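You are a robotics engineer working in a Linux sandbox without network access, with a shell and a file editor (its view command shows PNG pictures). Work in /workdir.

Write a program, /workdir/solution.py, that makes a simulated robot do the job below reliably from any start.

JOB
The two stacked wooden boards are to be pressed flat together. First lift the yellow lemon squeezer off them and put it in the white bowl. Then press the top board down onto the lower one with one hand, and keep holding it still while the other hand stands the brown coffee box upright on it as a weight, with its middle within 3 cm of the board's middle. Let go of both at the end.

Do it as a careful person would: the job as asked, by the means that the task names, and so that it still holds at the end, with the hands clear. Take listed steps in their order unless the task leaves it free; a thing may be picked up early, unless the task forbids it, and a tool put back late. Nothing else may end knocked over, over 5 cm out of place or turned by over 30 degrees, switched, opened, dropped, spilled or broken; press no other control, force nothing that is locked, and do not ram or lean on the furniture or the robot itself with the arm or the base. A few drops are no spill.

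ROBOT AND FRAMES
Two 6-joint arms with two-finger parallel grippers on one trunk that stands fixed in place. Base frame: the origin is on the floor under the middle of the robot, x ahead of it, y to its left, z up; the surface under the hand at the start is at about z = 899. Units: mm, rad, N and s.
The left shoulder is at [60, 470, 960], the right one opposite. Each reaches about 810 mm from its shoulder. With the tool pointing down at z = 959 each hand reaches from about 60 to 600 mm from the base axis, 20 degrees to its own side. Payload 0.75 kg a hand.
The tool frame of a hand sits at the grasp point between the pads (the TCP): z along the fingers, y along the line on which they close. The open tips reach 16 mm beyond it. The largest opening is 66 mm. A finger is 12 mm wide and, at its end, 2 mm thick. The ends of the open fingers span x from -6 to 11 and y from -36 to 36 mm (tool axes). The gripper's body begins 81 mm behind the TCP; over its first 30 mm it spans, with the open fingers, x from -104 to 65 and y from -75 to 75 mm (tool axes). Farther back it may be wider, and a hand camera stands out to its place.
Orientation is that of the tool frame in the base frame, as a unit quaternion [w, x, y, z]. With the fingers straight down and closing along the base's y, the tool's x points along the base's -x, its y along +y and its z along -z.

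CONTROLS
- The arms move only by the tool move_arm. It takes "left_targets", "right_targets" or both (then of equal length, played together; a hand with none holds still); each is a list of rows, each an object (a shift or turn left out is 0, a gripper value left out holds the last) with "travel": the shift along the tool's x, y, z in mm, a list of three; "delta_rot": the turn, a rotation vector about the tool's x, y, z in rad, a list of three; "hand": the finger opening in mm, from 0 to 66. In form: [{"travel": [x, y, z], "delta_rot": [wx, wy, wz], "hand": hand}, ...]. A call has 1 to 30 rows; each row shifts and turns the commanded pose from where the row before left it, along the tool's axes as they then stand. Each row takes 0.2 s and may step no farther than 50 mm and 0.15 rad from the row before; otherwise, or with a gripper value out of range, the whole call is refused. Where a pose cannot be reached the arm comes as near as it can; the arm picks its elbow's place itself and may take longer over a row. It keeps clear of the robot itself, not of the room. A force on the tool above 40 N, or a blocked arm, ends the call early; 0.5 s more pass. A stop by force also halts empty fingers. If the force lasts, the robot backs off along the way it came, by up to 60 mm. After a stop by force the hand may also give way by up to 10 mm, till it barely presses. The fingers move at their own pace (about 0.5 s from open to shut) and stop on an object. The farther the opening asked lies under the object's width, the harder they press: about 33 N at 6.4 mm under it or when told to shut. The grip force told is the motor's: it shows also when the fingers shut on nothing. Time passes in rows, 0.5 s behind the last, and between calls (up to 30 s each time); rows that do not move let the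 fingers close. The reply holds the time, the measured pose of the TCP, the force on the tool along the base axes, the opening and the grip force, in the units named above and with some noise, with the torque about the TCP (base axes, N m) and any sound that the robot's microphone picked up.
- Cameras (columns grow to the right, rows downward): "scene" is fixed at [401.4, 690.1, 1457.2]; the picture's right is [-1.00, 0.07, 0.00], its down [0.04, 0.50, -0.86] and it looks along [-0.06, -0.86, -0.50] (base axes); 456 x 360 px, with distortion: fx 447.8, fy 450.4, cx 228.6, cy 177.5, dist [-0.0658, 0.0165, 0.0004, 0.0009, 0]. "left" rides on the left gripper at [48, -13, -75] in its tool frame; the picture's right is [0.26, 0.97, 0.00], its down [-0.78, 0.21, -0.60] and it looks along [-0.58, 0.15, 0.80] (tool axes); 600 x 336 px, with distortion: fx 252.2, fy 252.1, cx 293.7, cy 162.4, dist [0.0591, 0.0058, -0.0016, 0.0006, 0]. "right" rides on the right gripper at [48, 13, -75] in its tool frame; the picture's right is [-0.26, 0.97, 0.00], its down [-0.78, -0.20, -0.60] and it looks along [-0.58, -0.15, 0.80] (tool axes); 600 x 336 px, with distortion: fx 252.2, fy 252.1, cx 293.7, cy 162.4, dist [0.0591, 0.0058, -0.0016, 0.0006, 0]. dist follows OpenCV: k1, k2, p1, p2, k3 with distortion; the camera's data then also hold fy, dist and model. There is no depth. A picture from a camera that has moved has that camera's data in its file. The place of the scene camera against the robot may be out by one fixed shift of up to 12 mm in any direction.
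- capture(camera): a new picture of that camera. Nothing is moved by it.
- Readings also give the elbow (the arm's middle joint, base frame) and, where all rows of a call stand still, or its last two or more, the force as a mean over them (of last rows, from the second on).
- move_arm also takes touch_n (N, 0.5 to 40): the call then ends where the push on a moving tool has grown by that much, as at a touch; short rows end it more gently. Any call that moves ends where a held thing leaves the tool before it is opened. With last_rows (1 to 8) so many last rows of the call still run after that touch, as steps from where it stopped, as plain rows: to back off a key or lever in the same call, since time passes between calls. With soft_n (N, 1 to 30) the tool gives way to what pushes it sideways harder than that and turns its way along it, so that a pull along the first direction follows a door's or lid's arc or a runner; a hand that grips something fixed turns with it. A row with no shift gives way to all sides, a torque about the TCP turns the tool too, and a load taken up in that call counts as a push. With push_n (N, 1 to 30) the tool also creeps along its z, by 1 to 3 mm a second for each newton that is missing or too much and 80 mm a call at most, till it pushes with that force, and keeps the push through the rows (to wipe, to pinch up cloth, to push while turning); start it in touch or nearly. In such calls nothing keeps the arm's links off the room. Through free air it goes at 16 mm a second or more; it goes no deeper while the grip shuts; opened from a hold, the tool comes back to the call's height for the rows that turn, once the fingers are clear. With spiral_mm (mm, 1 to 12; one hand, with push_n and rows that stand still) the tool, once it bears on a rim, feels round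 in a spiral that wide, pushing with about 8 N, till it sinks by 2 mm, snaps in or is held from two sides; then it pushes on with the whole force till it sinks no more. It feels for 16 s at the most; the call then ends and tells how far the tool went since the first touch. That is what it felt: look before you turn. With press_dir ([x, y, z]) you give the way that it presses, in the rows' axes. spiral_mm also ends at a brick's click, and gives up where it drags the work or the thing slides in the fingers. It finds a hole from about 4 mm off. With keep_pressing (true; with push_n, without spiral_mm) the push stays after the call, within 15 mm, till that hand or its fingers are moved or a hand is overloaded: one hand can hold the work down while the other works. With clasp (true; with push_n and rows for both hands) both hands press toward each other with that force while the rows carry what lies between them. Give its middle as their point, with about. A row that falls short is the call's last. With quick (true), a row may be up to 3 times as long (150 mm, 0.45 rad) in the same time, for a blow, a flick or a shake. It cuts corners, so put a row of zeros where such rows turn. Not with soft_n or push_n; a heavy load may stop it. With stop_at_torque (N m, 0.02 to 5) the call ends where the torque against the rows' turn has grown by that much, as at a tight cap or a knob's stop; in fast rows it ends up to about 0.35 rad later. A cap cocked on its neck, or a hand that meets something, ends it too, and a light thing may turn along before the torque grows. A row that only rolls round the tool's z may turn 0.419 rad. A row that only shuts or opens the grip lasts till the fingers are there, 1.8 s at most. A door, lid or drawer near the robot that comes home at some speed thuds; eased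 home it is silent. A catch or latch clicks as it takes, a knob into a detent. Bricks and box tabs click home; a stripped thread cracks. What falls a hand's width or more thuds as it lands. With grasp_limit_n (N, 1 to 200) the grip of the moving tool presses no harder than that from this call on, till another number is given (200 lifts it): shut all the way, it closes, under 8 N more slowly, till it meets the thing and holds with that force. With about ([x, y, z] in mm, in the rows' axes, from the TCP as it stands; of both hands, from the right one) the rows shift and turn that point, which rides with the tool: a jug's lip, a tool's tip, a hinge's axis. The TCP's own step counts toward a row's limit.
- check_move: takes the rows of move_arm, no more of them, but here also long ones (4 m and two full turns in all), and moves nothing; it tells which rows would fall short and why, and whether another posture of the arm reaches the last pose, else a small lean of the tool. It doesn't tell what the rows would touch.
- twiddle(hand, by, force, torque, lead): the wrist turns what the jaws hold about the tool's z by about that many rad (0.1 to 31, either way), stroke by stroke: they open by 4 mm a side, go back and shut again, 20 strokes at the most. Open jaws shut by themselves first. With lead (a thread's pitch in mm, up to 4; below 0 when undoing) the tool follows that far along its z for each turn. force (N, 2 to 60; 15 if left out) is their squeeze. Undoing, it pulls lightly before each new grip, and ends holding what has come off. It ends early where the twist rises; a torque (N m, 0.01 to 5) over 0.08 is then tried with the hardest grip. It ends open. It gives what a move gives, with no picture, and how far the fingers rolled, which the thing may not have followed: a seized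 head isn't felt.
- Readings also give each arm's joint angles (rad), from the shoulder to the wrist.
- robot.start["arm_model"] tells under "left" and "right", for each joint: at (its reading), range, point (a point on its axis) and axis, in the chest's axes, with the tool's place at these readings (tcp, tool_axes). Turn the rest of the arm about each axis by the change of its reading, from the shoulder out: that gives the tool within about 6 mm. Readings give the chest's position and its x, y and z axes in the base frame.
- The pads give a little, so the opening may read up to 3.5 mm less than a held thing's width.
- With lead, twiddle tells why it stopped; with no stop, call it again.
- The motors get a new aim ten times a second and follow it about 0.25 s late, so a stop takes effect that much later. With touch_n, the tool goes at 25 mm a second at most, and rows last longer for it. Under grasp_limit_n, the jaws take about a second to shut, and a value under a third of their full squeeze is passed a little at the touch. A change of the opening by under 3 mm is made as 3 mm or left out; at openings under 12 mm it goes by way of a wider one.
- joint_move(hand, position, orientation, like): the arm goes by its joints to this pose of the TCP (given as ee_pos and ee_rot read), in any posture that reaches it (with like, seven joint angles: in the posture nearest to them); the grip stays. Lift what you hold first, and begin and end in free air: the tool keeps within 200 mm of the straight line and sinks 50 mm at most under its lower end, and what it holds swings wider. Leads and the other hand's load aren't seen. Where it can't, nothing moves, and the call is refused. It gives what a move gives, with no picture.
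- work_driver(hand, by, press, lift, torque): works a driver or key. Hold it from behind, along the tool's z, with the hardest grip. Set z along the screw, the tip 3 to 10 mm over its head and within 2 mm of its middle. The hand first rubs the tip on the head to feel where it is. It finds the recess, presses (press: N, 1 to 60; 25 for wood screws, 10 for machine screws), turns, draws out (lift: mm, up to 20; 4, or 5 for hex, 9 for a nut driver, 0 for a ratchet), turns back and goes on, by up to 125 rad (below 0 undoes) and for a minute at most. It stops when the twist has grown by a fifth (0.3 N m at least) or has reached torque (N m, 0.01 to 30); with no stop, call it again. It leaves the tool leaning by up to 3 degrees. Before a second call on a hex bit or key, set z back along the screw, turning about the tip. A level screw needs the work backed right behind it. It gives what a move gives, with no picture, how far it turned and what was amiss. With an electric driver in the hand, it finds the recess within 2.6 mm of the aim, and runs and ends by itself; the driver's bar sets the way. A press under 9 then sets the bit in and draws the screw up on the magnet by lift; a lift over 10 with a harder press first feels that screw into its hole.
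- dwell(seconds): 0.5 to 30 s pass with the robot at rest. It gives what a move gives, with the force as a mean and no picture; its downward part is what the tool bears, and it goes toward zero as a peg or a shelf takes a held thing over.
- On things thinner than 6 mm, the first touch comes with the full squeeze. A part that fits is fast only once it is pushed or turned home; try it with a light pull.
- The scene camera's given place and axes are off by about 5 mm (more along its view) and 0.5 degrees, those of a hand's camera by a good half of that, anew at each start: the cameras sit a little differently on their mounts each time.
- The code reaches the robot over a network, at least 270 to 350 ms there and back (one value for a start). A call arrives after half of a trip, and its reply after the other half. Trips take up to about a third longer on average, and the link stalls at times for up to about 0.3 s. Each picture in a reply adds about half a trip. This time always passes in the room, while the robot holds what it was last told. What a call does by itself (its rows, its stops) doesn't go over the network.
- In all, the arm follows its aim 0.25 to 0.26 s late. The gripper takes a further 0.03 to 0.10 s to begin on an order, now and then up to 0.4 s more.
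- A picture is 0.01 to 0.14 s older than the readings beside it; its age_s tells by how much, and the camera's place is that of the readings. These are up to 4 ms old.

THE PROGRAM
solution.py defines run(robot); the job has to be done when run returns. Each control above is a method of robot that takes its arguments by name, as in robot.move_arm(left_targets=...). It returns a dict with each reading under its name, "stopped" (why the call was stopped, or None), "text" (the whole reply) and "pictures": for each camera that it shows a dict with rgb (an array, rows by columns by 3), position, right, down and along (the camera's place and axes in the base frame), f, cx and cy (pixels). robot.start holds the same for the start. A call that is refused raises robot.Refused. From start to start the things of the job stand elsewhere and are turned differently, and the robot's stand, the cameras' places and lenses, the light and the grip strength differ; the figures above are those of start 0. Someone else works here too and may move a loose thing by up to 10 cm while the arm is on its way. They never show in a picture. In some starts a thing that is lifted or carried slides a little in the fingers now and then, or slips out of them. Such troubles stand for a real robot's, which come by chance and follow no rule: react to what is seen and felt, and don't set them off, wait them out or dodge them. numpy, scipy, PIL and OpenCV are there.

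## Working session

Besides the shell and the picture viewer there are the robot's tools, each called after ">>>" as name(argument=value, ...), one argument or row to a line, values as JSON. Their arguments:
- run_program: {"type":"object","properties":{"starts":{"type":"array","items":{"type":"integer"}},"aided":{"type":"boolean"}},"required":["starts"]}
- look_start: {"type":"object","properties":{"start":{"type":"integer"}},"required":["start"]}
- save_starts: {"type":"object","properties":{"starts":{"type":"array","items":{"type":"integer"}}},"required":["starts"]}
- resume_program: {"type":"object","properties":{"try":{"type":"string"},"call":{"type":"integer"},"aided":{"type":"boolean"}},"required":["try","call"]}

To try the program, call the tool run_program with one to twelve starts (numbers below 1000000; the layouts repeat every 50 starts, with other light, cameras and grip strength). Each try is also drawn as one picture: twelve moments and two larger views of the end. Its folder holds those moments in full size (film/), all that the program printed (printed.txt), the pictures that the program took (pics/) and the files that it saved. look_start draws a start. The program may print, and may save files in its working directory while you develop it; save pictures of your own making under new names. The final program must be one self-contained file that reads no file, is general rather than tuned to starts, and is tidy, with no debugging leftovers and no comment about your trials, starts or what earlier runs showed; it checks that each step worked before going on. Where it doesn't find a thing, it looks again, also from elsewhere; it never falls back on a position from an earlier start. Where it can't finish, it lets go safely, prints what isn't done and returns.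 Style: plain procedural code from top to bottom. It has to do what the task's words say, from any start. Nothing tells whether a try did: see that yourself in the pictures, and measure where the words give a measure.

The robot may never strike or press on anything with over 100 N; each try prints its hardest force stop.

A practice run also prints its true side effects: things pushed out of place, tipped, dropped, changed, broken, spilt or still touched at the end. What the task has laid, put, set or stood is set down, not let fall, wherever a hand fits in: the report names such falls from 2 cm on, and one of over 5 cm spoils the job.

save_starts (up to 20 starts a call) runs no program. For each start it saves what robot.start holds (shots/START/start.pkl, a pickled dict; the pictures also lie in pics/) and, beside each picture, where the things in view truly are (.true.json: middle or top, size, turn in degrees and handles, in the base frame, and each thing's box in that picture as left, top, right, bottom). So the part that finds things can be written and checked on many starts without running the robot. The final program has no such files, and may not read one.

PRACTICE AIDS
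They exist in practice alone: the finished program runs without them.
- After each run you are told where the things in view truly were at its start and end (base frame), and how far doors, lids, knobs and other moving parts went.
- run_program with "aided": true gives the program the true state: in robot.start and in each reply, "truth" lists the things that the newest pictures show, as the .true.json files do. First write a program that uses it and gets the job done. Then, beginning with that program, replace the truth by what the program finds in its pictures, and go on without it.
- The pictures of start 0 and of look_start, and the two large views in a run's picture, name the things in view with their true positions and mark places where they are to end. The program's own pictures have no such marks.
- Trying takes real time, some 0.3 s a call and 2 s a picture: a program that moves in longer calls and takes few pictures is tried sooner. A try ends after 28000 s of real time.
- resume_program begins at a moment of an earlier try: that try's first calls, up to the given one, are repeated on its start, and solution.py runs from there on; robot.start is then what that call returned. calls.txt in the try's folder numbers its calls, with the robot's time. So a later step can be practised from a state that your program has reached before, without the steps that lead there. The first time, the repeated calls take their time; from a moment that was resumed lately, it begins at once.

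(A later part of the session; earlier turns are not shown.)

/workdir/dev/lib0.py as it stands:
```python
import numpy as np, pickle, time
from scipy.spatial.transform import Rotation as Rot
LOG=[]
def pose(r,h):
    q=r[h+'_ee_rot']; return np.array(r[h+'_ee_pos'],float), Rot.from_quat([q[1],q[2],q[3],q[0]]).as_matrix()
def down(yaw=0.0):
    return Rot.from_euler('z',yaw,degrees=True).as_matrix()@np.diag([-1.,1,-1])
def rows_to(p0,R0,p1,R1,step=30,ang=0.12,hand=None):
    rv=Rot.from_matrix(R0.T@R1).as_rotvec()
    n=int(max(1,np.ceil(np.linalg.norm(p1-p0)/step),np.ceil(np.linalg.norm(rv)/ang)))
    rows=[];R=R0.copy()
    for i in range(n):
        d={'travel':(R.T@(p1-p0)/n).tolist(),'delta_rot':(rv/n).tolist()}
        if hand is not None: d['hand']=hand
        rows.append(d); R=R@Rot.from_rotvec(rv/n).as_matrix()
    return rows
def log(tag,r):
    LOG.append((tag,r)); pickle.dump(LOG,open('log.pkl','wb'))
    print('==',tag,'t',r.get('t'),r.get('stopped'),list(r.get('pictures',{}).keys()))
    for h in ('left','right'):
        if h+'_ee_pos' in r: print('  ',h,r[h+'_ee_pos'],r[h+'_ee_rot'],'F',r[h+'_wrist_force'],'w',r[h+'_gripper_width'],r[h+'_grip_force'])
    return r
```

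View /workdir/runs/002_start1/film.png

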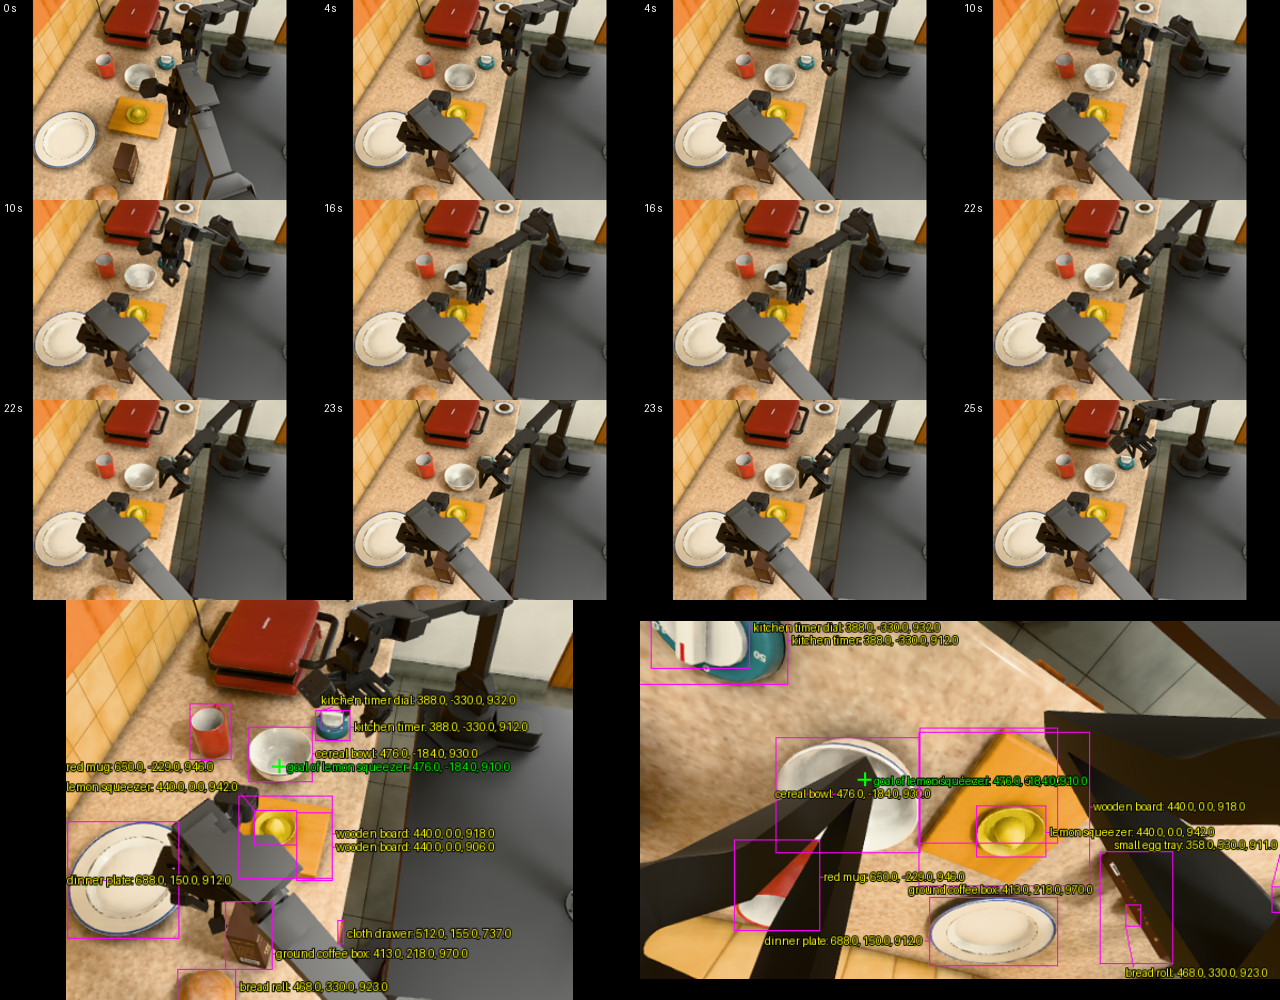

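```bash
cd /workdir; cat > dev/kin.py <<'EOF'
import numpy as np,pickle
from scipy.spatial.transform import Rotation as Rot
from scipy.optimize import least_squares
ST=pickle.load(open('/workdir/shots/0/start.pkl','rb'))
def fk(h,q,M=None,pts=False):
    m=(M or ST['arm_model'])[h]
    R=np.eye(3);t=np.zeros(3);P=[]
    for i in range(7):
        a=np.array(m['axis'][i]);p=np.array(m['point'][i])
        P.append(R@p+t+[0,0,960])
        if not a.any(): continue
        Ri=Rot.from_rotvec(a/np.linalg.norm(a)*(q[i]-m['at'][i])).as_matrix()
        t=t+R@(p-Ri@p);R=R@Ri
    out=(R@np.array(m['tcp'])+t+[0,0,960], R@np.array(m['tool_axes']).T)
    return (out,P) if pts else out
def ik(h,p,R,q0=None):
    m=ST['arm_model'][h];q0=np.array(m['at'] if q0 is None else q0)
    idx=[0,1,3,4,5,6];rg=np.array(m['range'])[idx]
    def f(x):
        q=q0.copy();q[idx]=x;pp,RR=fk(h,q)
        return np.r_[pp-p,200*Rot.from_matrix(RR@R.T).as_rotvec()]
    s=least_squares(f,np.clip(q0[idx],rg[:,0]+1e-3,rg[:,1]-1e-3),bounds=(rg[:,0],rg[:,1]))
    q=q0.copy();q[idx]=s.x;return q,np.linalg.norm(s.fun)
def tool(head,tilt,roll=0):
    return Rot.from_euler('z',head,degrees=True).as_matrix()@Rot.from_euler('y',-tilt,degrees=True).as_matrix()@np.diag([-1.,1,-1])@Rot.from_euler('z',roll,degrees=True).as_matrix()
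if __name__=='__main__':
    np.set_printoptions(precision=2,suppress=True)
    print(tool(0,30)[:,2])
    for q4 in [0.035,0.2,0.4,0.6,0.8,1.0,1.5,2,2.5]:
        q=list(ST['arm_model']['right']['at']);q[3]=q4
        print(q4,np.linalg.norm(fk('right',q,pts=True)[1][5]-[60,-470,960]))
    for p in [(490,50,945),(440,50,945),(490,0,945),(440,-50,945),(464,20,945)]:
        hd=np.degrees(np.arctan2(p[1]+470,p[0]-60))
        for t in (20,30,35,40,45):
            R=tool(hd,t);q,e=ik('right',np.array(p),R)
            print(p,round(hd),t,q,round(e,1),round(np.linalg.norm(np.array(p)-200*R[:,2]-[60,-470,960])))
    print('left')
    for p,hd in [((564,205,1015),-90),((315,330,1015),-90),((315,234,1015),-90),((321,122,1015),-90),((440,-50,1040),-65),((490,0,1040),-65),((490,-50,1040),-65),((440,50,1040),-65)]:
        for t in (30,45,60):
            R=tool(hd,t);q,e=ik('left',np.array(p),R)
            print(p,round(hd),t,q,round(e,1),round(np.linalg.norm(np.array(p)-200*R[:,2]-[60,470,960])))
EOF
python3 dev/kin.py; python3 -c "
import cv2,numpy as np
a=cv2.imread('runs/002_start1/pics/014_right.png');b=cv2.imread('runs/002_start1/pics/018_scene.png')
b=cv2.resize(b[0:200,150:456],None,fx=3.92,fy=3.92,interpolation=cv2.INTER_CUBIC)
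a=cv2.resize(a,None,fx=2,fy=2,interpolation=cv2.INTER_CUBIC)
cv2.imwrite('dev/t.png',np.vstack([a,cv2.resize(b,(1200,784))]))"
```

```text
[ 0.5   0.   -0.87]
0.035 603.8301742605435
0.2 605.799889482715
0.4 602.6640066480937
0.6 593.5070707447586
0.8 578.4206016630833
1.0 557.5553864145758
1.5 481.6153913429548
2 375.7381593695829
2.5 246.51580418009576
(490, 50, 945) 50 20 [ 0.88  1.1   0.    0.2   0.    1.44 -0.  ] 17.6 631
(490, 50, 945) 50 30 [ 0.88  0.93  0.    0.55  0.    1.14 -0.  ] 0.0 596
(490, 50, 945) 50 35 [ 0.88  0.82  0.    0.79 -0.    0.92 -0.  ] 0.0 579
(490, 50, 945) 50 40 [ 0.88  0.76  0.    0.95 -0.    0.74 -0.  ] 0.0 563
(490, 50, 945) 50 45 [ 0.88  0.71  0.    1.08 -0.    0.57 -0.  ] 0.0 548
(440, 50, 945) 54 20 [ 0.94  0.96  0.    0.45  0.    1.39 -0.  ] 0.0 601
(440, 50, 945) 54 30 [ 0.94  0.73  0.    0.92  0.    0.97 -0.  ] 0.0 567
(440, 50, 945) 54 35 [ 0.94  0.67  0.    1.06 -0.    0.8  -0.  ] 0.0 550
(440, 50, 945) 54 40 [ 0.94  0.63  0.    1.18 -0.    0.64 -0.  ] 0.0 534
(440, 50, 945) 54 45 [ 0.94  0.59  0.    1.28 -0.    0.48 -0.  ] 0.0 518
(490, 0, 945) 48 20 [ 0.83  0.89  0.    0.59  0.    1.32 -0.  ] 0.0 594
(490, 0, 945) 48 30 [ 0.83  0.7   0.    0.98 -0.    0.94 -0.  ] 0.0 560
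(490, 0, 945) 48 35 [ 0.83  0.64  0.    1.11 -0.    0.77 -0.  ] 0.0 543
(490, 0, 945) 48 40 [ 0.83  0.6   0.    1.23 -0.    0.62 -0.  ] 0.0 527
(490, 0, 945) 48 45 [ 0.83  0.57  0.    1.33 -0.    0.46 -0.  ] 0.0 511
(440, -50, 945) 48 20 [ 0.84  0.53  0.    1.23  0.    1.04 -0.  ] 0.0 527
(440, -50, 945) 48 30 [ 0.84  0.43  0.    1.44 -0.    0.75 -0.  ] 0.0 492
(440, -50, 945) 48 35 [ 0.84  0.4   0.    1.53 -0.    0.6  -0.  ] 0.0 476
(440, -50, 945) 48 40 [ 0.84  0.37  0.    1.62 -0.    0.46 -0.  ] 0.0 459
(440, -50, 945) 48 45 [ 0.84  0.35  0.    1.7  -0.    0.32 -0.  ] 0.0 443
(464, 20, 945) 50 20 [ 0.88  0.87  0.    0.62  0.    1.31 -0.  ] 0.0 592
(464, 20, 945) 50 30 [ 0.88  0.69  0.    1.   -0.    0.93 -0.  ] 0.0 558
(464, 20, 945) 50 35 [ 0.88  0.64  0.    1.13 -0.    0.77 -0.  ] 0.0 541
(464, 20, 945) 50 40 [ 0.88  0.59  0.    1.24 -0.    0.61 -0.  ] 0.0 525
(464, 20, 945) 50 45 [ 0.88  0.56  0.    1.34 -0.    0.46 -0.  ] 0.0 510
left
(564, 205, 1015) -90 30 [ 0.32  0.66  0.    0.81  0.5   1.5  -1.25] 0.0 577
(564, 205, 1015) -90 45 [ 0.24  0.6   0.    1.02  0.78  1.36 -1.44] 0.0 555
(564, 205, 1015) -90 60 [ 0.18  0.6   0.    1.17  1.08  1.32 -1.66] 0.0 535
(315, 330, 1015) -90 30 [ 0.16 -0.3   0.    2.13  0.54  1.27 -1.57] 0.0 345
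(315, 330, 1015) -90 45 [-0.   -0.28  0.    2.22  0.82  1.31 -1.84] 0.0 322
(315, 330, 1015) -90 60 [-0.13 -0.2   0.    2.3   1.05  1.41 -2.09] 0.0 300
(315, 234, 1015) -90 30 [ 0.49 -0.2   0.    2.03  0.52  1.1  -1.27] 0.0 368
(315, 234, 1015) -90 45 [ 0.36 -0.22  0.    2.16  0.86  1.06 -1.6 ] 0.0 335
(315, 234, 1015) -90 60 [ 0.24 -0.19  0.    2.28  1.2   1.12 -1.95] 0.0 305
(321, 122, 1015) -90 30 [ 0.76  0.03  0.    1.78  0.44  1.   -0.99] 0.0 426
(321, 122, 1015) -90 45 [ 0.67 -0.03  0.    1.95  0.83  0.85 -1.35] 0.0 386
(321, 122, 1015) -90 60 [ 0.59 -0.02  0.    2.1   1.3   0.84 -1.81] 0.0 350
(440, -50, 1040) -65 30 [ 0.9   0.83  0.    0.41  0.12  1.38 -0.22] 0.0 602
(440, -50, 1040) -65 45 [ 0.89  0.54  0.    1.04  0.24  0.8  -0.35] 0.0 552
(440, -50, 1040) -65 60 [ 0.87  0.44  0.    1.35  0.64  0.39 -0.73] 0.0 508
(490, 0, 1040) -65 30 [ 0.77  0.79  0.    0.5   0.18  1.36 -0.35] 0.0 599
(490, 0, 1040) -65 45 [ 0.75  0.54  0.    1.06  0.37  0.84 -0.54] 0.0 550
(490, 0, 1040) -65 60 [ 0.72  0.44  0.    1.35  0.84  0.49 -0.99] 0.0 508
(490, -50, 1040) -65 30 [ 0.84  0.96  0.    0.2   0.15  1.41 -0.27] 18.3 632
(490, -50, 1040) -65 45 [ 0.81  0.71  0.    0.75  0.28  0.94 -0.4 ] 0.0 583
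(490, -50, 1040) -65 60 [ 0.79  0.57  0.    1.14  0.64  0.5  -0.76] 0.0 540
(440, 50, 1040) -65 30 [ 0.77  0.4   0.    1.17  0.2   1.09 -0.41] 0.0 535
(440, 50, 1040) -65 45 [ 0.74  0.27  0.    1.47  0.44  0.7  -0.63] 0.0 487
(440, 50, 1040) -65 60 [ 0.71  0.21  0.    1.7   1.04  0.43 -1.23] 0.0 442
```

View /workdir/dev/t.png

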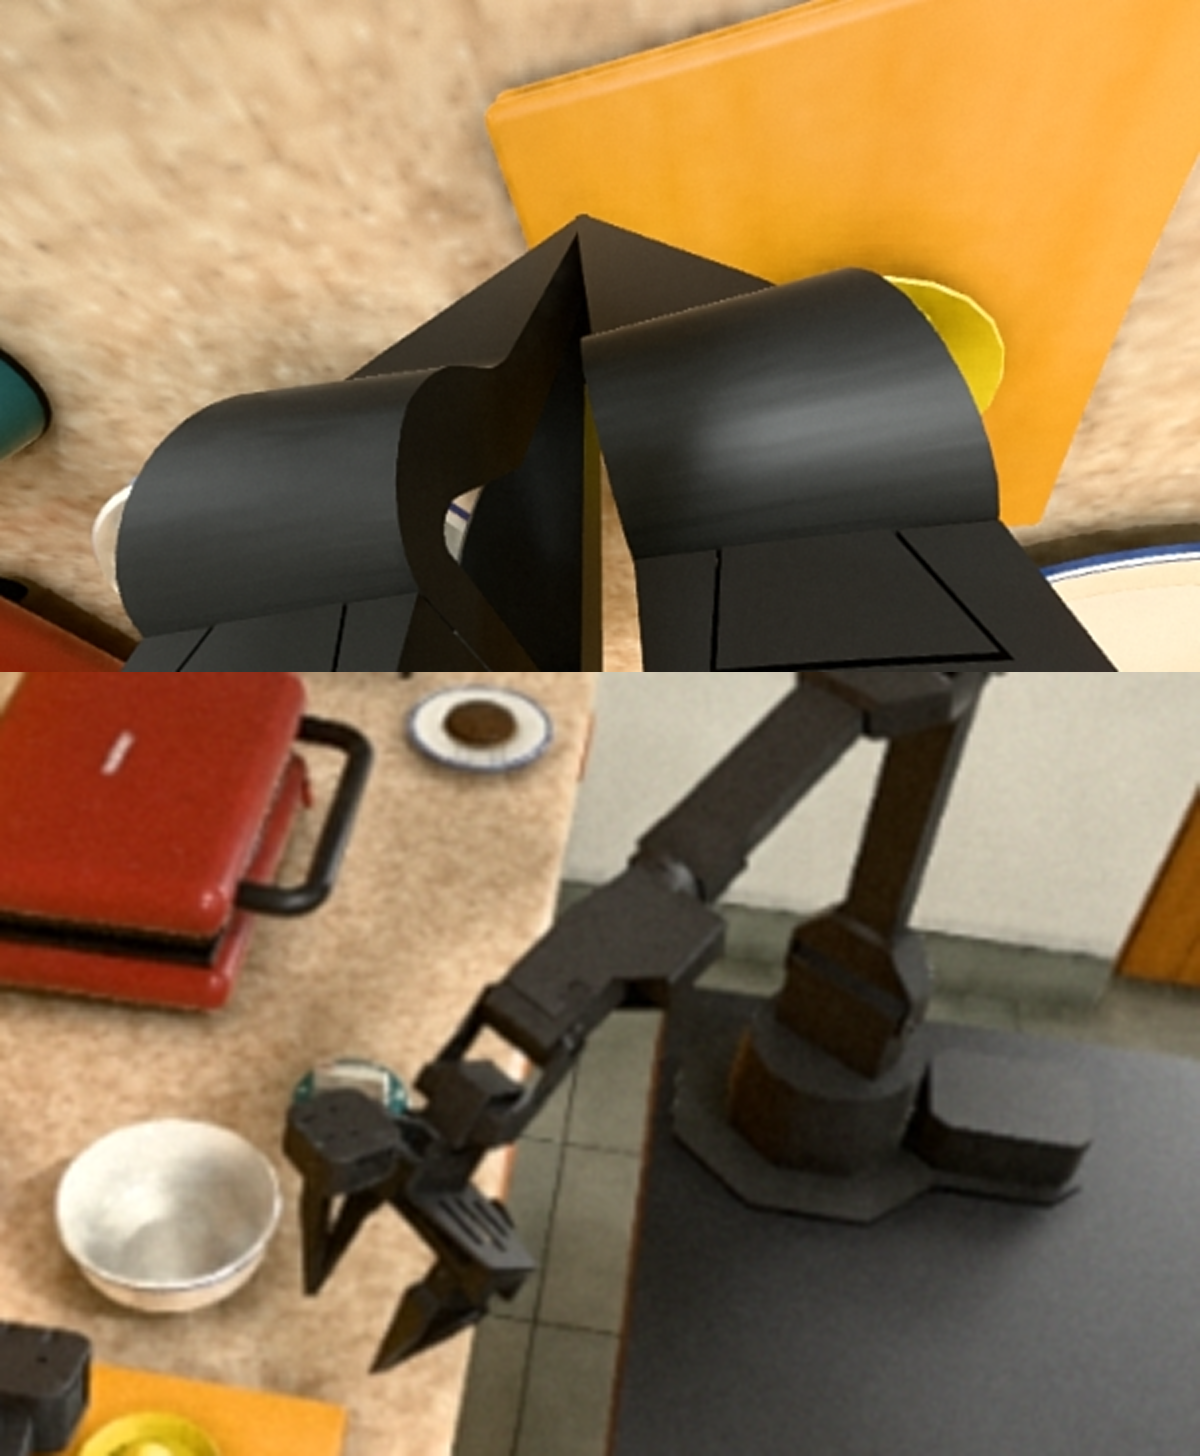

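```bash
cd /workdir; cat >> dev/lib0.py <<'EOF'
def tool(head,tilt,roll=0):
    return Rot.from_euler('z',head,degrees=True).as_matrix()@Rot.from_euler('y',-tilt,degrees=True).as_matrix()@np.diag([-1.,1,-1])@Rot.from_euler('z',roll,degrees=True).as_matrix()
class X:
    def __init__(s,robot):
        s.robot=robot; s.r=log('start',robot.start); s.cmd={h:pose(s.r,h) for h in ('left','right')}
        s.T={}
        for t in s.r.get('truth',[]): s.T.setdefault(t['name'],t)
    def go(s,h,p,R,tag,cap=True,step=30,**k):
        p=np.array(p,float)
        rows=rows_to(*s.cmd[h],p,R,step=step,hand=k.pop('hand',None))
        r=s.robot.move_arm(**{h+'_targets':rows},**k)
        s.cmd[h]=(p,R); r['cmd']=(h,p,R); s.r=r
        LOG.append((tag,r)); pm,Rm=pose(r,h)
        print(tag,h,'t',r['t'],r['stopped'],pm,'err',np.round(pm-p,1),np.round(np.degrees(Rot.from_matrix(Rm@R.T).as_rotvec()),1),'F',r[h+'_wrist_force'],'w',r[h+'_gripper_width'],r[h+'_grip_force'])
        if cap: s.cap(h,tag)
        return r
    def cap(s,c,tag=''):
        r=s.robot.capture(camera=c); LOG.append(('cap '+tag,r)); pickle.dump(LOG,open('log.pkl','wb')); return r
EOF
cat dev/lib0.py > solution.py; cat >> solution.py <<'EOF'
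def run(robot):
    x=X(robot);T=x.T
    sq=np.array(T['lemon squeezer']['centre']); bx=np.array(T['ground coffee box']['centre'])
    hd=np.degrees(np.arctan2(sq[1]+470,sq[0]-60)); u=np.array([np.cos(np.radians(hd)),np.sin(np.radians(hd)),0]); Z=np.array([0,0,1.])
    x.go('left',[300,300,1150],tool(-60,10),'l park')
    x.go('right',sq-150*u+170*Z,tool(hd,10),'r1')
    x.go('right',sq-120*u+120*Z,tool(hd,20),'r2')
    x.go('right',sq-90*u+90*Z,tool(hd,35),'r3')
    x.go('right',sq-50*u+60*Z,tool(hd,35),'r4')
    x.go('right',sq-20*u+50*Z,tool(hd,35),'r5')
    x.go('right',sq-60*u+60*Z,tool(hd,55),'r6')
    x.go('right',sq-60*u+90*Z,tool(hd,40),'r7',cap=False)
    x.go('right',sq-60*u+90*Z,tool(hd,40,90),'r8')
    x.go('right',sq-30*u+55*Z,tool(hd,40,90),'r9')
    x.go('right',sq-60*u+90*Z,tool(hd,40,150),'r10')
    x.go('right',sq-60*u+90*Z,tool(hd,40,0),'r11',cap=False)
    x.go('right',sq-200*u+170*Z,tool(hd,10),'r12')
    x.go('left',bx+[0,120,150],tool(-90,20),'l1')
    x.go('left',bx+[0,120,130],tool(-90,45),'l2')
    x.go('left',bx+[0,70,110],tool(-90,45),'l3')
    x.go('left',bx+[0,40,100],tool(-90,45),'l4')
    x.cap('scene')
EOF
```

```text
(no output)
```

>>> run_program(
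  starts=[1],
  aided=true,
)

```text
start 1: the program ran to its end; ended at 44 s after 33 calls; force stops 0; side effects: none; picture: runs/003_start1/film.png
truly, at the start (base frame, mm): lemon squeezer middle [440.0, 0.0, 942.0], turned 90.0 degrees; cereal bowl middle [476.0, -184.0, 930.0], turned 9.0 degrees; wooden board middle [440.0, 0.0, 918.0], turned 180.0 degrees; ground coffee box middle [413.0, 218.0, 970.0], turned 90.0 degrees; wooden board middle [440.0, 0.0, 906.0], turned 180.0 degrees; kitchen timer dial middle [388.0, -330.0, 932.0], turned to 0.0 degrees (shut 0.0, open 327.0); kitchen timer middle [388.0, -330.0, 912.0], turned -90.0 degrees; bread roll middle [468.0, 330.0, 923.0]; red mug middle [650.0, -229.0, 946.0], turned -85.0 degrees
truly, at the end (base frame, mm): lemon squeezer middle [440.0, 0.0, 942.0], turned 90.0 degrees; cereal bowl middle [476.0, -184.0, 930.0], turned 9.0 degrees; wooden board middle [440.0, 0.0, 918.0], turned 180.0 degrees; ground coffee box middle [413.0, 218.0, 970.0], turned 90.0 degrees; bread roll middle [468.0, 330.0, 923.0]; kitchen timer dial middle [388.0, -330.0, 932.0], turned to 0.0 degrees (shut 0.0, open 327.0); kitchen timer middle [388.0, -330.0, 912.0], turned -90.0 degrees; wooden board middle [440.0, 0.0, 906.0], turned 180.0 degrees; dinner plate middle [688.0, 150.0, 912.0], turned -93.0 degrees; cloth drawer middle [512.0, 155.0, 737.0], slid to -0.0 (shut 0.0, open 408.0); red mug middle [650.0, -229.0, 946.0], turned -85.0 degrees
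truly, parts that move: kitchen timer dial turns from 0 (shut) to 327 (open) degrees: 0 at the start, 0 to 0 on the way, 0 at the end; dishwasher start button slides from 0 (shut) to 2 (open) mm: -0 at the start, -0 to -0 on the way, -0 at the end; cloth drawer slides from 0 (shut) to 408 (open) mm: -0 at the start, -0 to -0 on the way, -0 at the end; mini oven timer dial turns from 0 (shut) to 270 (open) degrees: -0 at the start, -0 to -0 on the way, -0 at the end
== start t 0.0 None ['scene', 'right', 'left']
   left [272.9, 98.5, 1121.1] [-0.004, 0.001, 1.0, 0.005] F [-0.3, 1.1, -1.0] w 66.0 0.0
   right [264.0, -119.2, 1121.7] [-0.002, 0.0, 1.0, -0.003] F [-0.6, 0.8, 0.0] w 66.0 0.0
l park left t 2.6 None [ 302.2  299.8 1147.3] err [ 2.2 -0.2 -2.7] [-0.2  0.5  0.3] F [9.2, -6.9, 8.6] w 66.0 0.1
r1 right t 5.6 None [ 343.1 -119.1 1115.2] err [-2.6 -2.5  3.2] [-0.4 -0.1 -0.3] F [-10.5, -12.6, -8.3] w 66.0 0.0
r2 right t 7.4 None [ 364.5  -92.3 1051.7] err [ -0.1   1.  -10.3] [-1.4  1.1 -0.3] F [12.3, 15.5, 4.5] w 66.0 0.0
r3 right t 9.5 None [ 383.2  -68.9 1019.8] err [ -0.2   1.1 -12.2] [-1.4  1.1 -0.1] F [11.8, 13.8, 2.1] w 66.0 0.1
r4 right t 11.3 None [ 405.1  -42.4 1003.6] err [-3.5 -3.5  1.6] [-0.3  0.3 -0.1] F [-8.6, -12.4, -1.6] w 66.0 0.1
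r5 right t 13.2 None [426. -17. 994.] err [-1.4 -1.4  2. ] [0.  0.1 0. ] F [-11.3, -13.3, -4.0] w 66.0 0.0
r6 right t 15.2 None [403.2 -45.7 989.3] err [  0.9   1.  -12.7] [-1.4  1.1  0.1] F [11.3, 12.0, -1.2] w 66.0 0.2
r7 right t 17.2 None [ 400.4  -48.4 1034.7] err [-1.9 -1.7  2.7] [ 0.5 -0.4  0.1] F [-8.9, -13.0, -4.3] w 66.0 0.0
r8 right t 20.9 None [ 401.7  -47.7 1035.1] err [-0.6 -1.   3.1] [-0.1 -0.2  0.3] F [0.9, 2.0, 4.3] w 66.0 0.1
r9 right t 22.7 None [419.  -26.5 998.6] err [-2.1 -3.2  1.6] [-0.3  0.3  0.1] F [-10.0, -11.4, -0.8] w 66.0 0.0
r10 right t 26.0 None [ 403.8  -44.4 1019.1] err [  1.5   2.3 -12.9] [-1.   0.8  0.5] F [10.8, 14.4, 1.0] w 66.0 0.1
r11 right t 31.9 None [ 402.5  -46.1 1019.3] err [  0.2   0.6 -12.7] [-0.9  1.2 -0.2] F [6.8, 7.9, -0.7] w 66.0 0.1
r12 right t 34.0 None [ 316.7 -151.4 1101.3] err [  2.4   4.1 -10.7] [-1.   0.8  0. ] F [1.1, 1.3, -6.9] w 66.0 0.1
l1 left t 36.4 None [ 409.2  339.7 1119.3] err [-3.8  1.7 -0.7] [-0.4  0.1  0.5] F [-14.4, 2.3, -10.3] w 66.0 0.0
l2 left t 38.6 None [ 414.6  339.9 1096.7] err [ 1.6  1.9 -3.3] [-0.4  1.  -0.2] F [12.3, -1.1, 4.5] w 66.0 0.1
l3 left t 40.6 None [ 414.   292.3 1081.2] err [1.  4.3 1.2] [-0.5 -0.1 -0.1] F [6.5, -0.1, 6.1] w 66.0 0.0
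l4 left t 42.5 None [ 412.2  260.9 1074.8] err [-0.8  2.9  4.8] [-0.5 -0.8 -0.1] F [0.9, 1.6, 5.3] w 66.0 0.0
```

```bash
cd /workdir; ls runs/003_start1/pics | tr '\n' ' '; cat > dev/grid.py <<'EOF'
import sys,cv2,numpy as np,os
def grid(files,out,cols=3,w=600,h=336):
    ims=[]
    for f in files:
        im=cv2.imread(f) if isinstance(f,str) else f
        s=min(w/im.shape[1],h/im.shape[0]); im=cv2.resize(im,None,fx=s,fy=s,interpolation=cv2.INTER_CUBIC if s>1 else cv2.INTER_AREA)
        c=np.zeros((h,w,3),np.uint8); c[:im.shape[0],:im.shape[1]]=im[:h,:w]
        if isinstance(f,str): cv2.putText(c,os.path.basename(f)[:-4],(5,h-8),0,0.6,(0,255,0),2)
        ims.append(c)
    while len(ims)%cols: ims.append(np.zeros((h,w,3),np.uint8))
    cv2.imwrite(out,np.vstack([np.hstack(ims[i:i+cols]) for i in range(0,len(ims),cols)]))
if __name__=='__main__':
    grid(sys.argv[3:],sys.argv[1],int(sys.argv[2]))
EOF
python3 dev/grid.py dev/t.png 3 $(ls runs/003_start1/pics/*.png | grep -v /000_)
```

```text
000_left.json 000_left.png 000_right.json 000_right.png 000_scene.json 000_scene.png 002_left.json 002_left.png 005_right.json 005_right.png 007_right.json 007_right.png 009_right.json 009_right.png 012_right.json 012_right.png 014_right.json 014_right.png 016_right.json 016_right.png 020_right.json 020_right.png 023_right.json 023_right.png 025_right.json 025_right.png 029_right.json 029_right.png 031_left.json 031_left.png 034_left.json 034_left.png 036_left.json 036_left.png 038_left.json 038_left.png 039_scene.json 039_scene.png 
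```

View /workdir/dev/t.png

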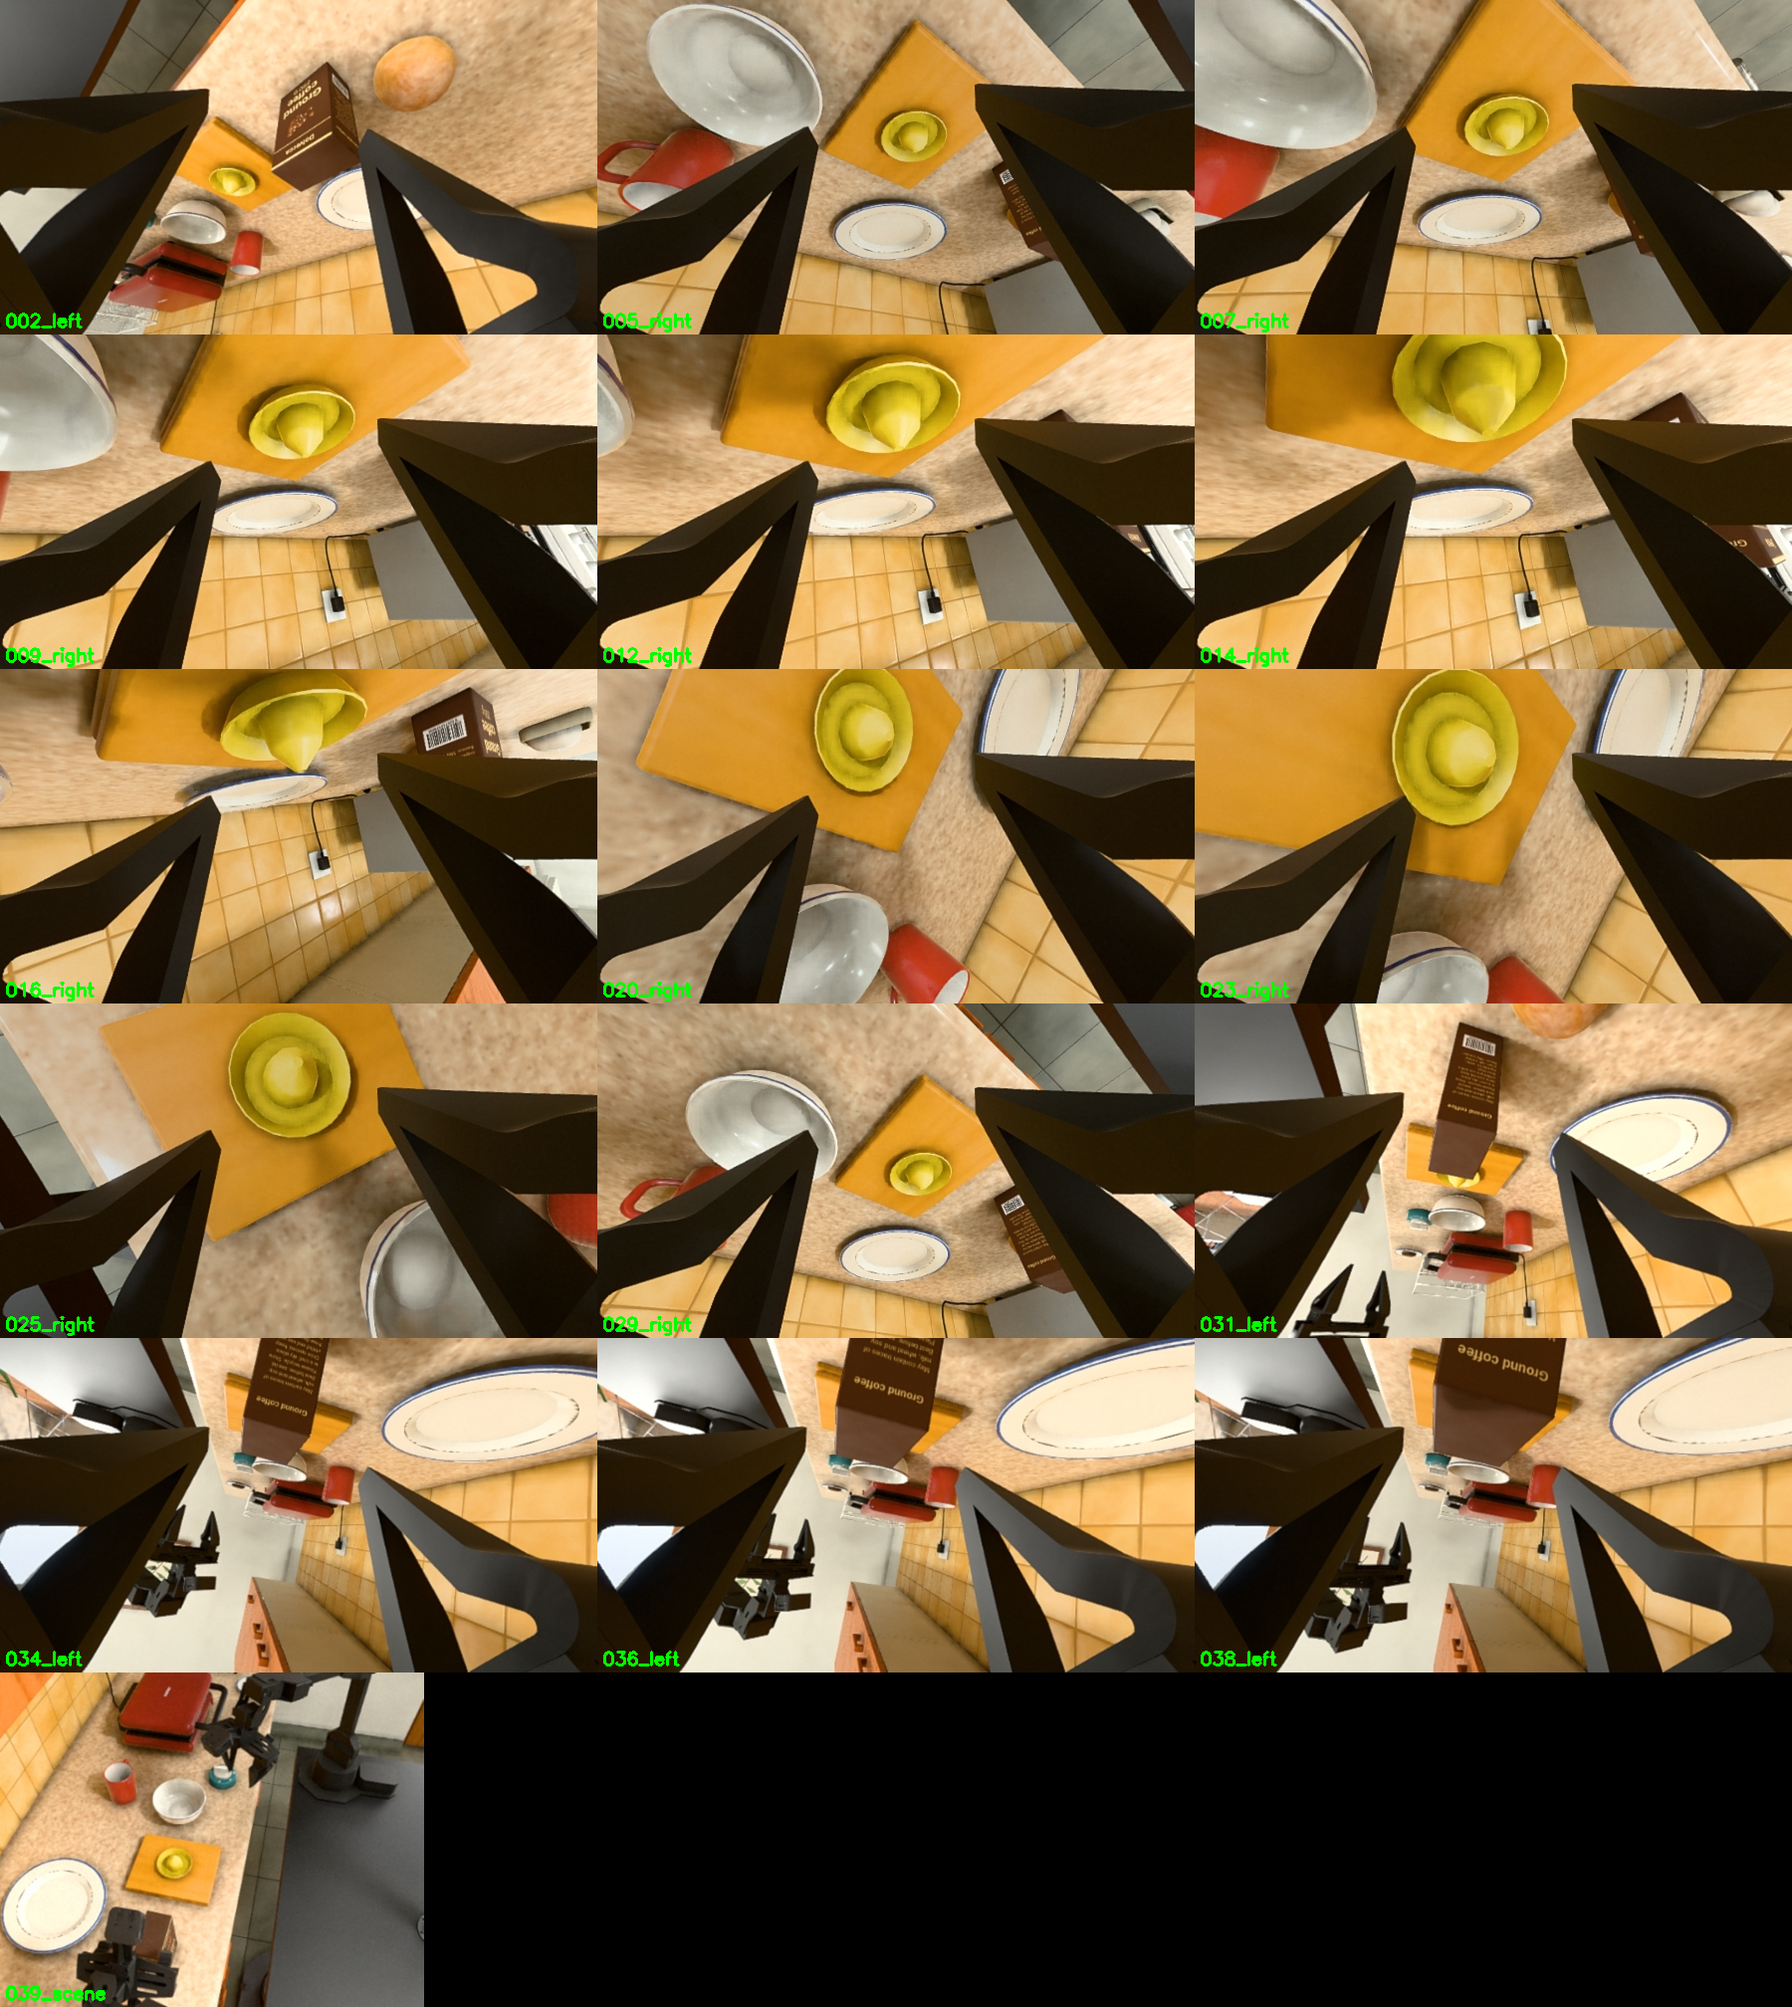

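```bash
cd /workdir; python3 -c "
import cv2,numpy as np
P='runs/003_start1/pics/'
ims=[cv2.resize(cv2.imread(P+f)[y:y+140,x:x+190],None,fx=4,fy=4,interpolation=cv2.INTER_CUBIC) for f,x,y in [('012_right.png',200,0),('016_right.png',200,0),('023_right.png',170,10),('025_right.png',200,5)]]
cv2.imwrite('dev/t.png',np.vstack([np.hstack(ims[:2]),np.hstack(ims[2:])]))
import pickle
L=pickle.load(open('runs/003_start1/log.pkl','rb'))
for t,r in L[5:7]:
    print(t,r.keys()); print(r.get('truth'))
"
```

```text
r2 dict_keys(['stopped', 'text', 't', 'left_ee_pos', 'left_ee_rot', 'left_wrist_force', 'left_ft_torque', 'left_gripper_width', 'left_grip_force', 'left_joint angles', 'left_elbow', 'right_ee_pos', 'right_ee_rot', 'right_wrist_force', 'right_ft_torque', 'right_gripper_width', 'right_grip_force', 'right_joint angles', 'right_elbow', "right joints allow a turn about the tool's z of", 'chest position', 'chest axes', 'truth', 'pictures', 'cmd'])
[{'name': 'lemon squeezer', 'centre': [440.0, 0.0, 942.0], 'size': [84.0, 84.0, 36.0], 'yaw': 90.0, 'tilt': 0, 'foot_top_z': [924.0, 960.0]}, {'name': 'cereal bowl', 'centre': [476.0, -184.0, 930.0], 'size': [140.0, 136.0, 59.0], 'yaw': 9.0, 'tilt': 0, 'foot_top_z': [900.0, 959.0]}, {'name': 'wooden board', 'centre': [440.0, 0.0, 918.0], 'size': [200.0, 160.0, 12.0], 'yaw': 180.0, 'tilt': 0, 'foot_top_z': [912.0, 924.0]}, {'name': 'ground coffee box', 'centre': [413.0, 218.0, 970.0], 'size': [85.0, 50.0, 140.0], 'yaw': 90.0, 'tilt': 0, 'foot_top_z': [900.0, 1040.0]}, {'name': 'wooden board', 'centre': [440.0, 0.0, 906.0], 'size': [200.0, 160.0, 12.0], 'yaw': 180.0, 'tilt': 0, 'foot_top_z': [900.0, 912.0]}, {'name': 'kitchen timer dial', 'centre': [388.0, -330.0, 932.0], 'handles': [[388.0, -330.0, 940.0]], 'moves': 'turns', 'axis':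 [0.0, 0.0, -1.0], 'pivot': [388.0, -330.0, 925.0], 'now': 0.0, 'shut_open': [0.0, 327.0]}, {'name': 'kitchen timer', 'centre': [388.0, -330.0, 912.0], 'size': [83.0, 83.0, 24.0], 'yaw': -90.0, 'tilt': 0, 'foot_top_z': [900.0, 924.0]}, {'name': 'bread roll', 'centre': [468.0, 330.0, 923.0], 'corners': [[424.0, 317.0, 916.0], [479.0, 287.0, 918.0], [512.0, 342.0, 917.0], [460.0, 373.0, 915.0]], 'top_z': 954.0}, {'name': 'egg', 'centre': [361.0, 510.0, 924.0], 'size': [43.0, 43.0, 57.0], 'yaw': -121.0, 'tilt': 98, 'foot_top_z': [894.0, 954.0]}, {'name': 'red mug', 'centre': [650.0, -229.0, 946.0], 'size': [117.0, 78.0, 92.0], 'yaw': -85.0, 'tilt': 0, 'foot_top_z': [900.0, 992.0], 'handles': [[654.0, -280.0, 952.0]]}, {'name': 'small egg tray', 'centre': [358.0, 530.0, 911.0], 'size': [104.0, 72.0, 22.0], 'yaw': -90.0, 'tilt': 0, 'foot_top_z': [900.0, 922.0]}, {'name': 'egg', 'centre': [362.0, 557.0, 924.0], 'size': [43.0, 43.0, 57.0], 'yaw': -154.0, 'tilt': 101, 'foot_top_z': [895.0, 953.0]}, {'name': 'cloth drawer', 'centre': [512.0, 155.0, 737.0], 'handles': [[284.0, 155.0, 787.0]], 'moves': 'slides', 'axis': [-1.0, 0.0, 0.0], 'now': -0.0, 'shut_open': [0.0, 408.0]}, {'name': 'dinner plate', 'centre': [688.0, 150.0, 912.0], 'size': [240.0, 240.0, 24.0], 'yaw': -93.0, 'tilt': 0, 'foot_top_z': [900.0, 924.0]}]
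cap r2 dict_keys(['stopped', 'text', 'taken', 'truth', 'pictures'])
[{'name': 'lemon squeezer', 'centre': [440.0, 0.0, 942.0], 'size': [84.0, 84.0, 36.0], 'yaw': 90.0, 'tilt': 0, 'foot_top_z': [924.0, 960.0]}, {'name': 'cereal bowl', 'centre': [476.0, -184.0, 930.0], 'size': [140.0, 136.0, 59.0], 'yaw': 9.0, 'tilt': 0, 'foot_top_z': [900.0, 959.0]}, {'name': 'wooden board', 'centre': [440.0, 0.0, 918.0], 'size': [200.0, 160.0, 12.0], 'yaw': 180.0, 'tilt': 0, 'foot_top_z': [912.0, 924.0]}, {'name': 'ground coffee box', 'centre': [413.0, 218.0, 970.0], 'size': [85.0, 50.0, 140.0], 'yaw': 90.0, 'tilt': 0, 'foot_top_z': [900.0, 1040.0]}, {'name': 'wooden board', 'centre': [440.0, 0.0, 906.0], 'size': [200.0, 160.0, 12.0], 'yaw': 180.0, 'tilt': 0, 'foot_top_z': [900.0, 912.0]}, {'name': 'kitchen timer dial', 'centre': [388.0, -330.0, 932.0], 'handles': [[388.0, -330.0, 940.0]], 'moves': 'turns', 'axis': [0.0, 0.0, -1.0], 'pivot': [388.0, -330.0, 925.0], 'now': 0.0, 'shut_open': [0.0, 327.0]}, {'name': 'kitchen timer', 'centre': [388.0, -330.0, 912.0], 'size': [83.0, 83.0, 24.0], 'yaw': -90.0, 'tilt': 0, 'foot_top_z': [900.0, 924.0]}, {'name': 'bread roll', 'centre': [468.0, 330.0, 923.0], 'corners': [[424.0, 317.0, 916.0], [479.0, 287.0, 918.0], [512.0, 342.0, 917.0], [460.0, 373.0, 915.0]], 'top_z': 954.0}, {'name': 'egg', 'centre': [361.0, 510.0, 924.0], 'size': [43.0, 43.0, 57.0], 'yaw': -121.0, 'tilt': 98, 'foot_top_z': [894.0, 954.0]}, {'name': 'red mug', 'centre': [650.0, -229.0, 946.0], 'size': [117.0, 78.0, 92.0], 'yaw': -85.0, 'tilt': 0, 'foot_top_z': [900.0, 992.0], 'handles': [[654.0, -280.0, 952.0]]}, {'name': 'small egg tray', 'centre': [358.0, 530.0, 911.0], 'size': [104.0, 72.0, 22.0], 'yaw': -90.0, 'tilt': 0, 'foot_top_z': [900.0, 922.0]}, {'name': 'egg', 'centre':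 [362.0, 557.0, 924.0], 'size': [43.0, 43.0, 57.0], 'yaw': -154.0, 'tilt': 101, 'foot_top_z': [895.0, 953.0]}, {'name': 'cloth drawer', 'centre': [512.0, 155.0, 737.0], 'handles': [[284.0, 155.0, 787.0]], 'moves': 'slides', 'axis': [-1.0, 0.0, 0.0], 'now': -0.0, 'shut_open': [0.0, 408.0]}, {'name': 'dinner plate', 'centre': [688.0, 150.0, 912.0], 'size': [240.0, 240.0, 24.0], 'yaw': -93.0, 'tilt': 0, 'foot_top_z': [900.0, 924.0]}]
```

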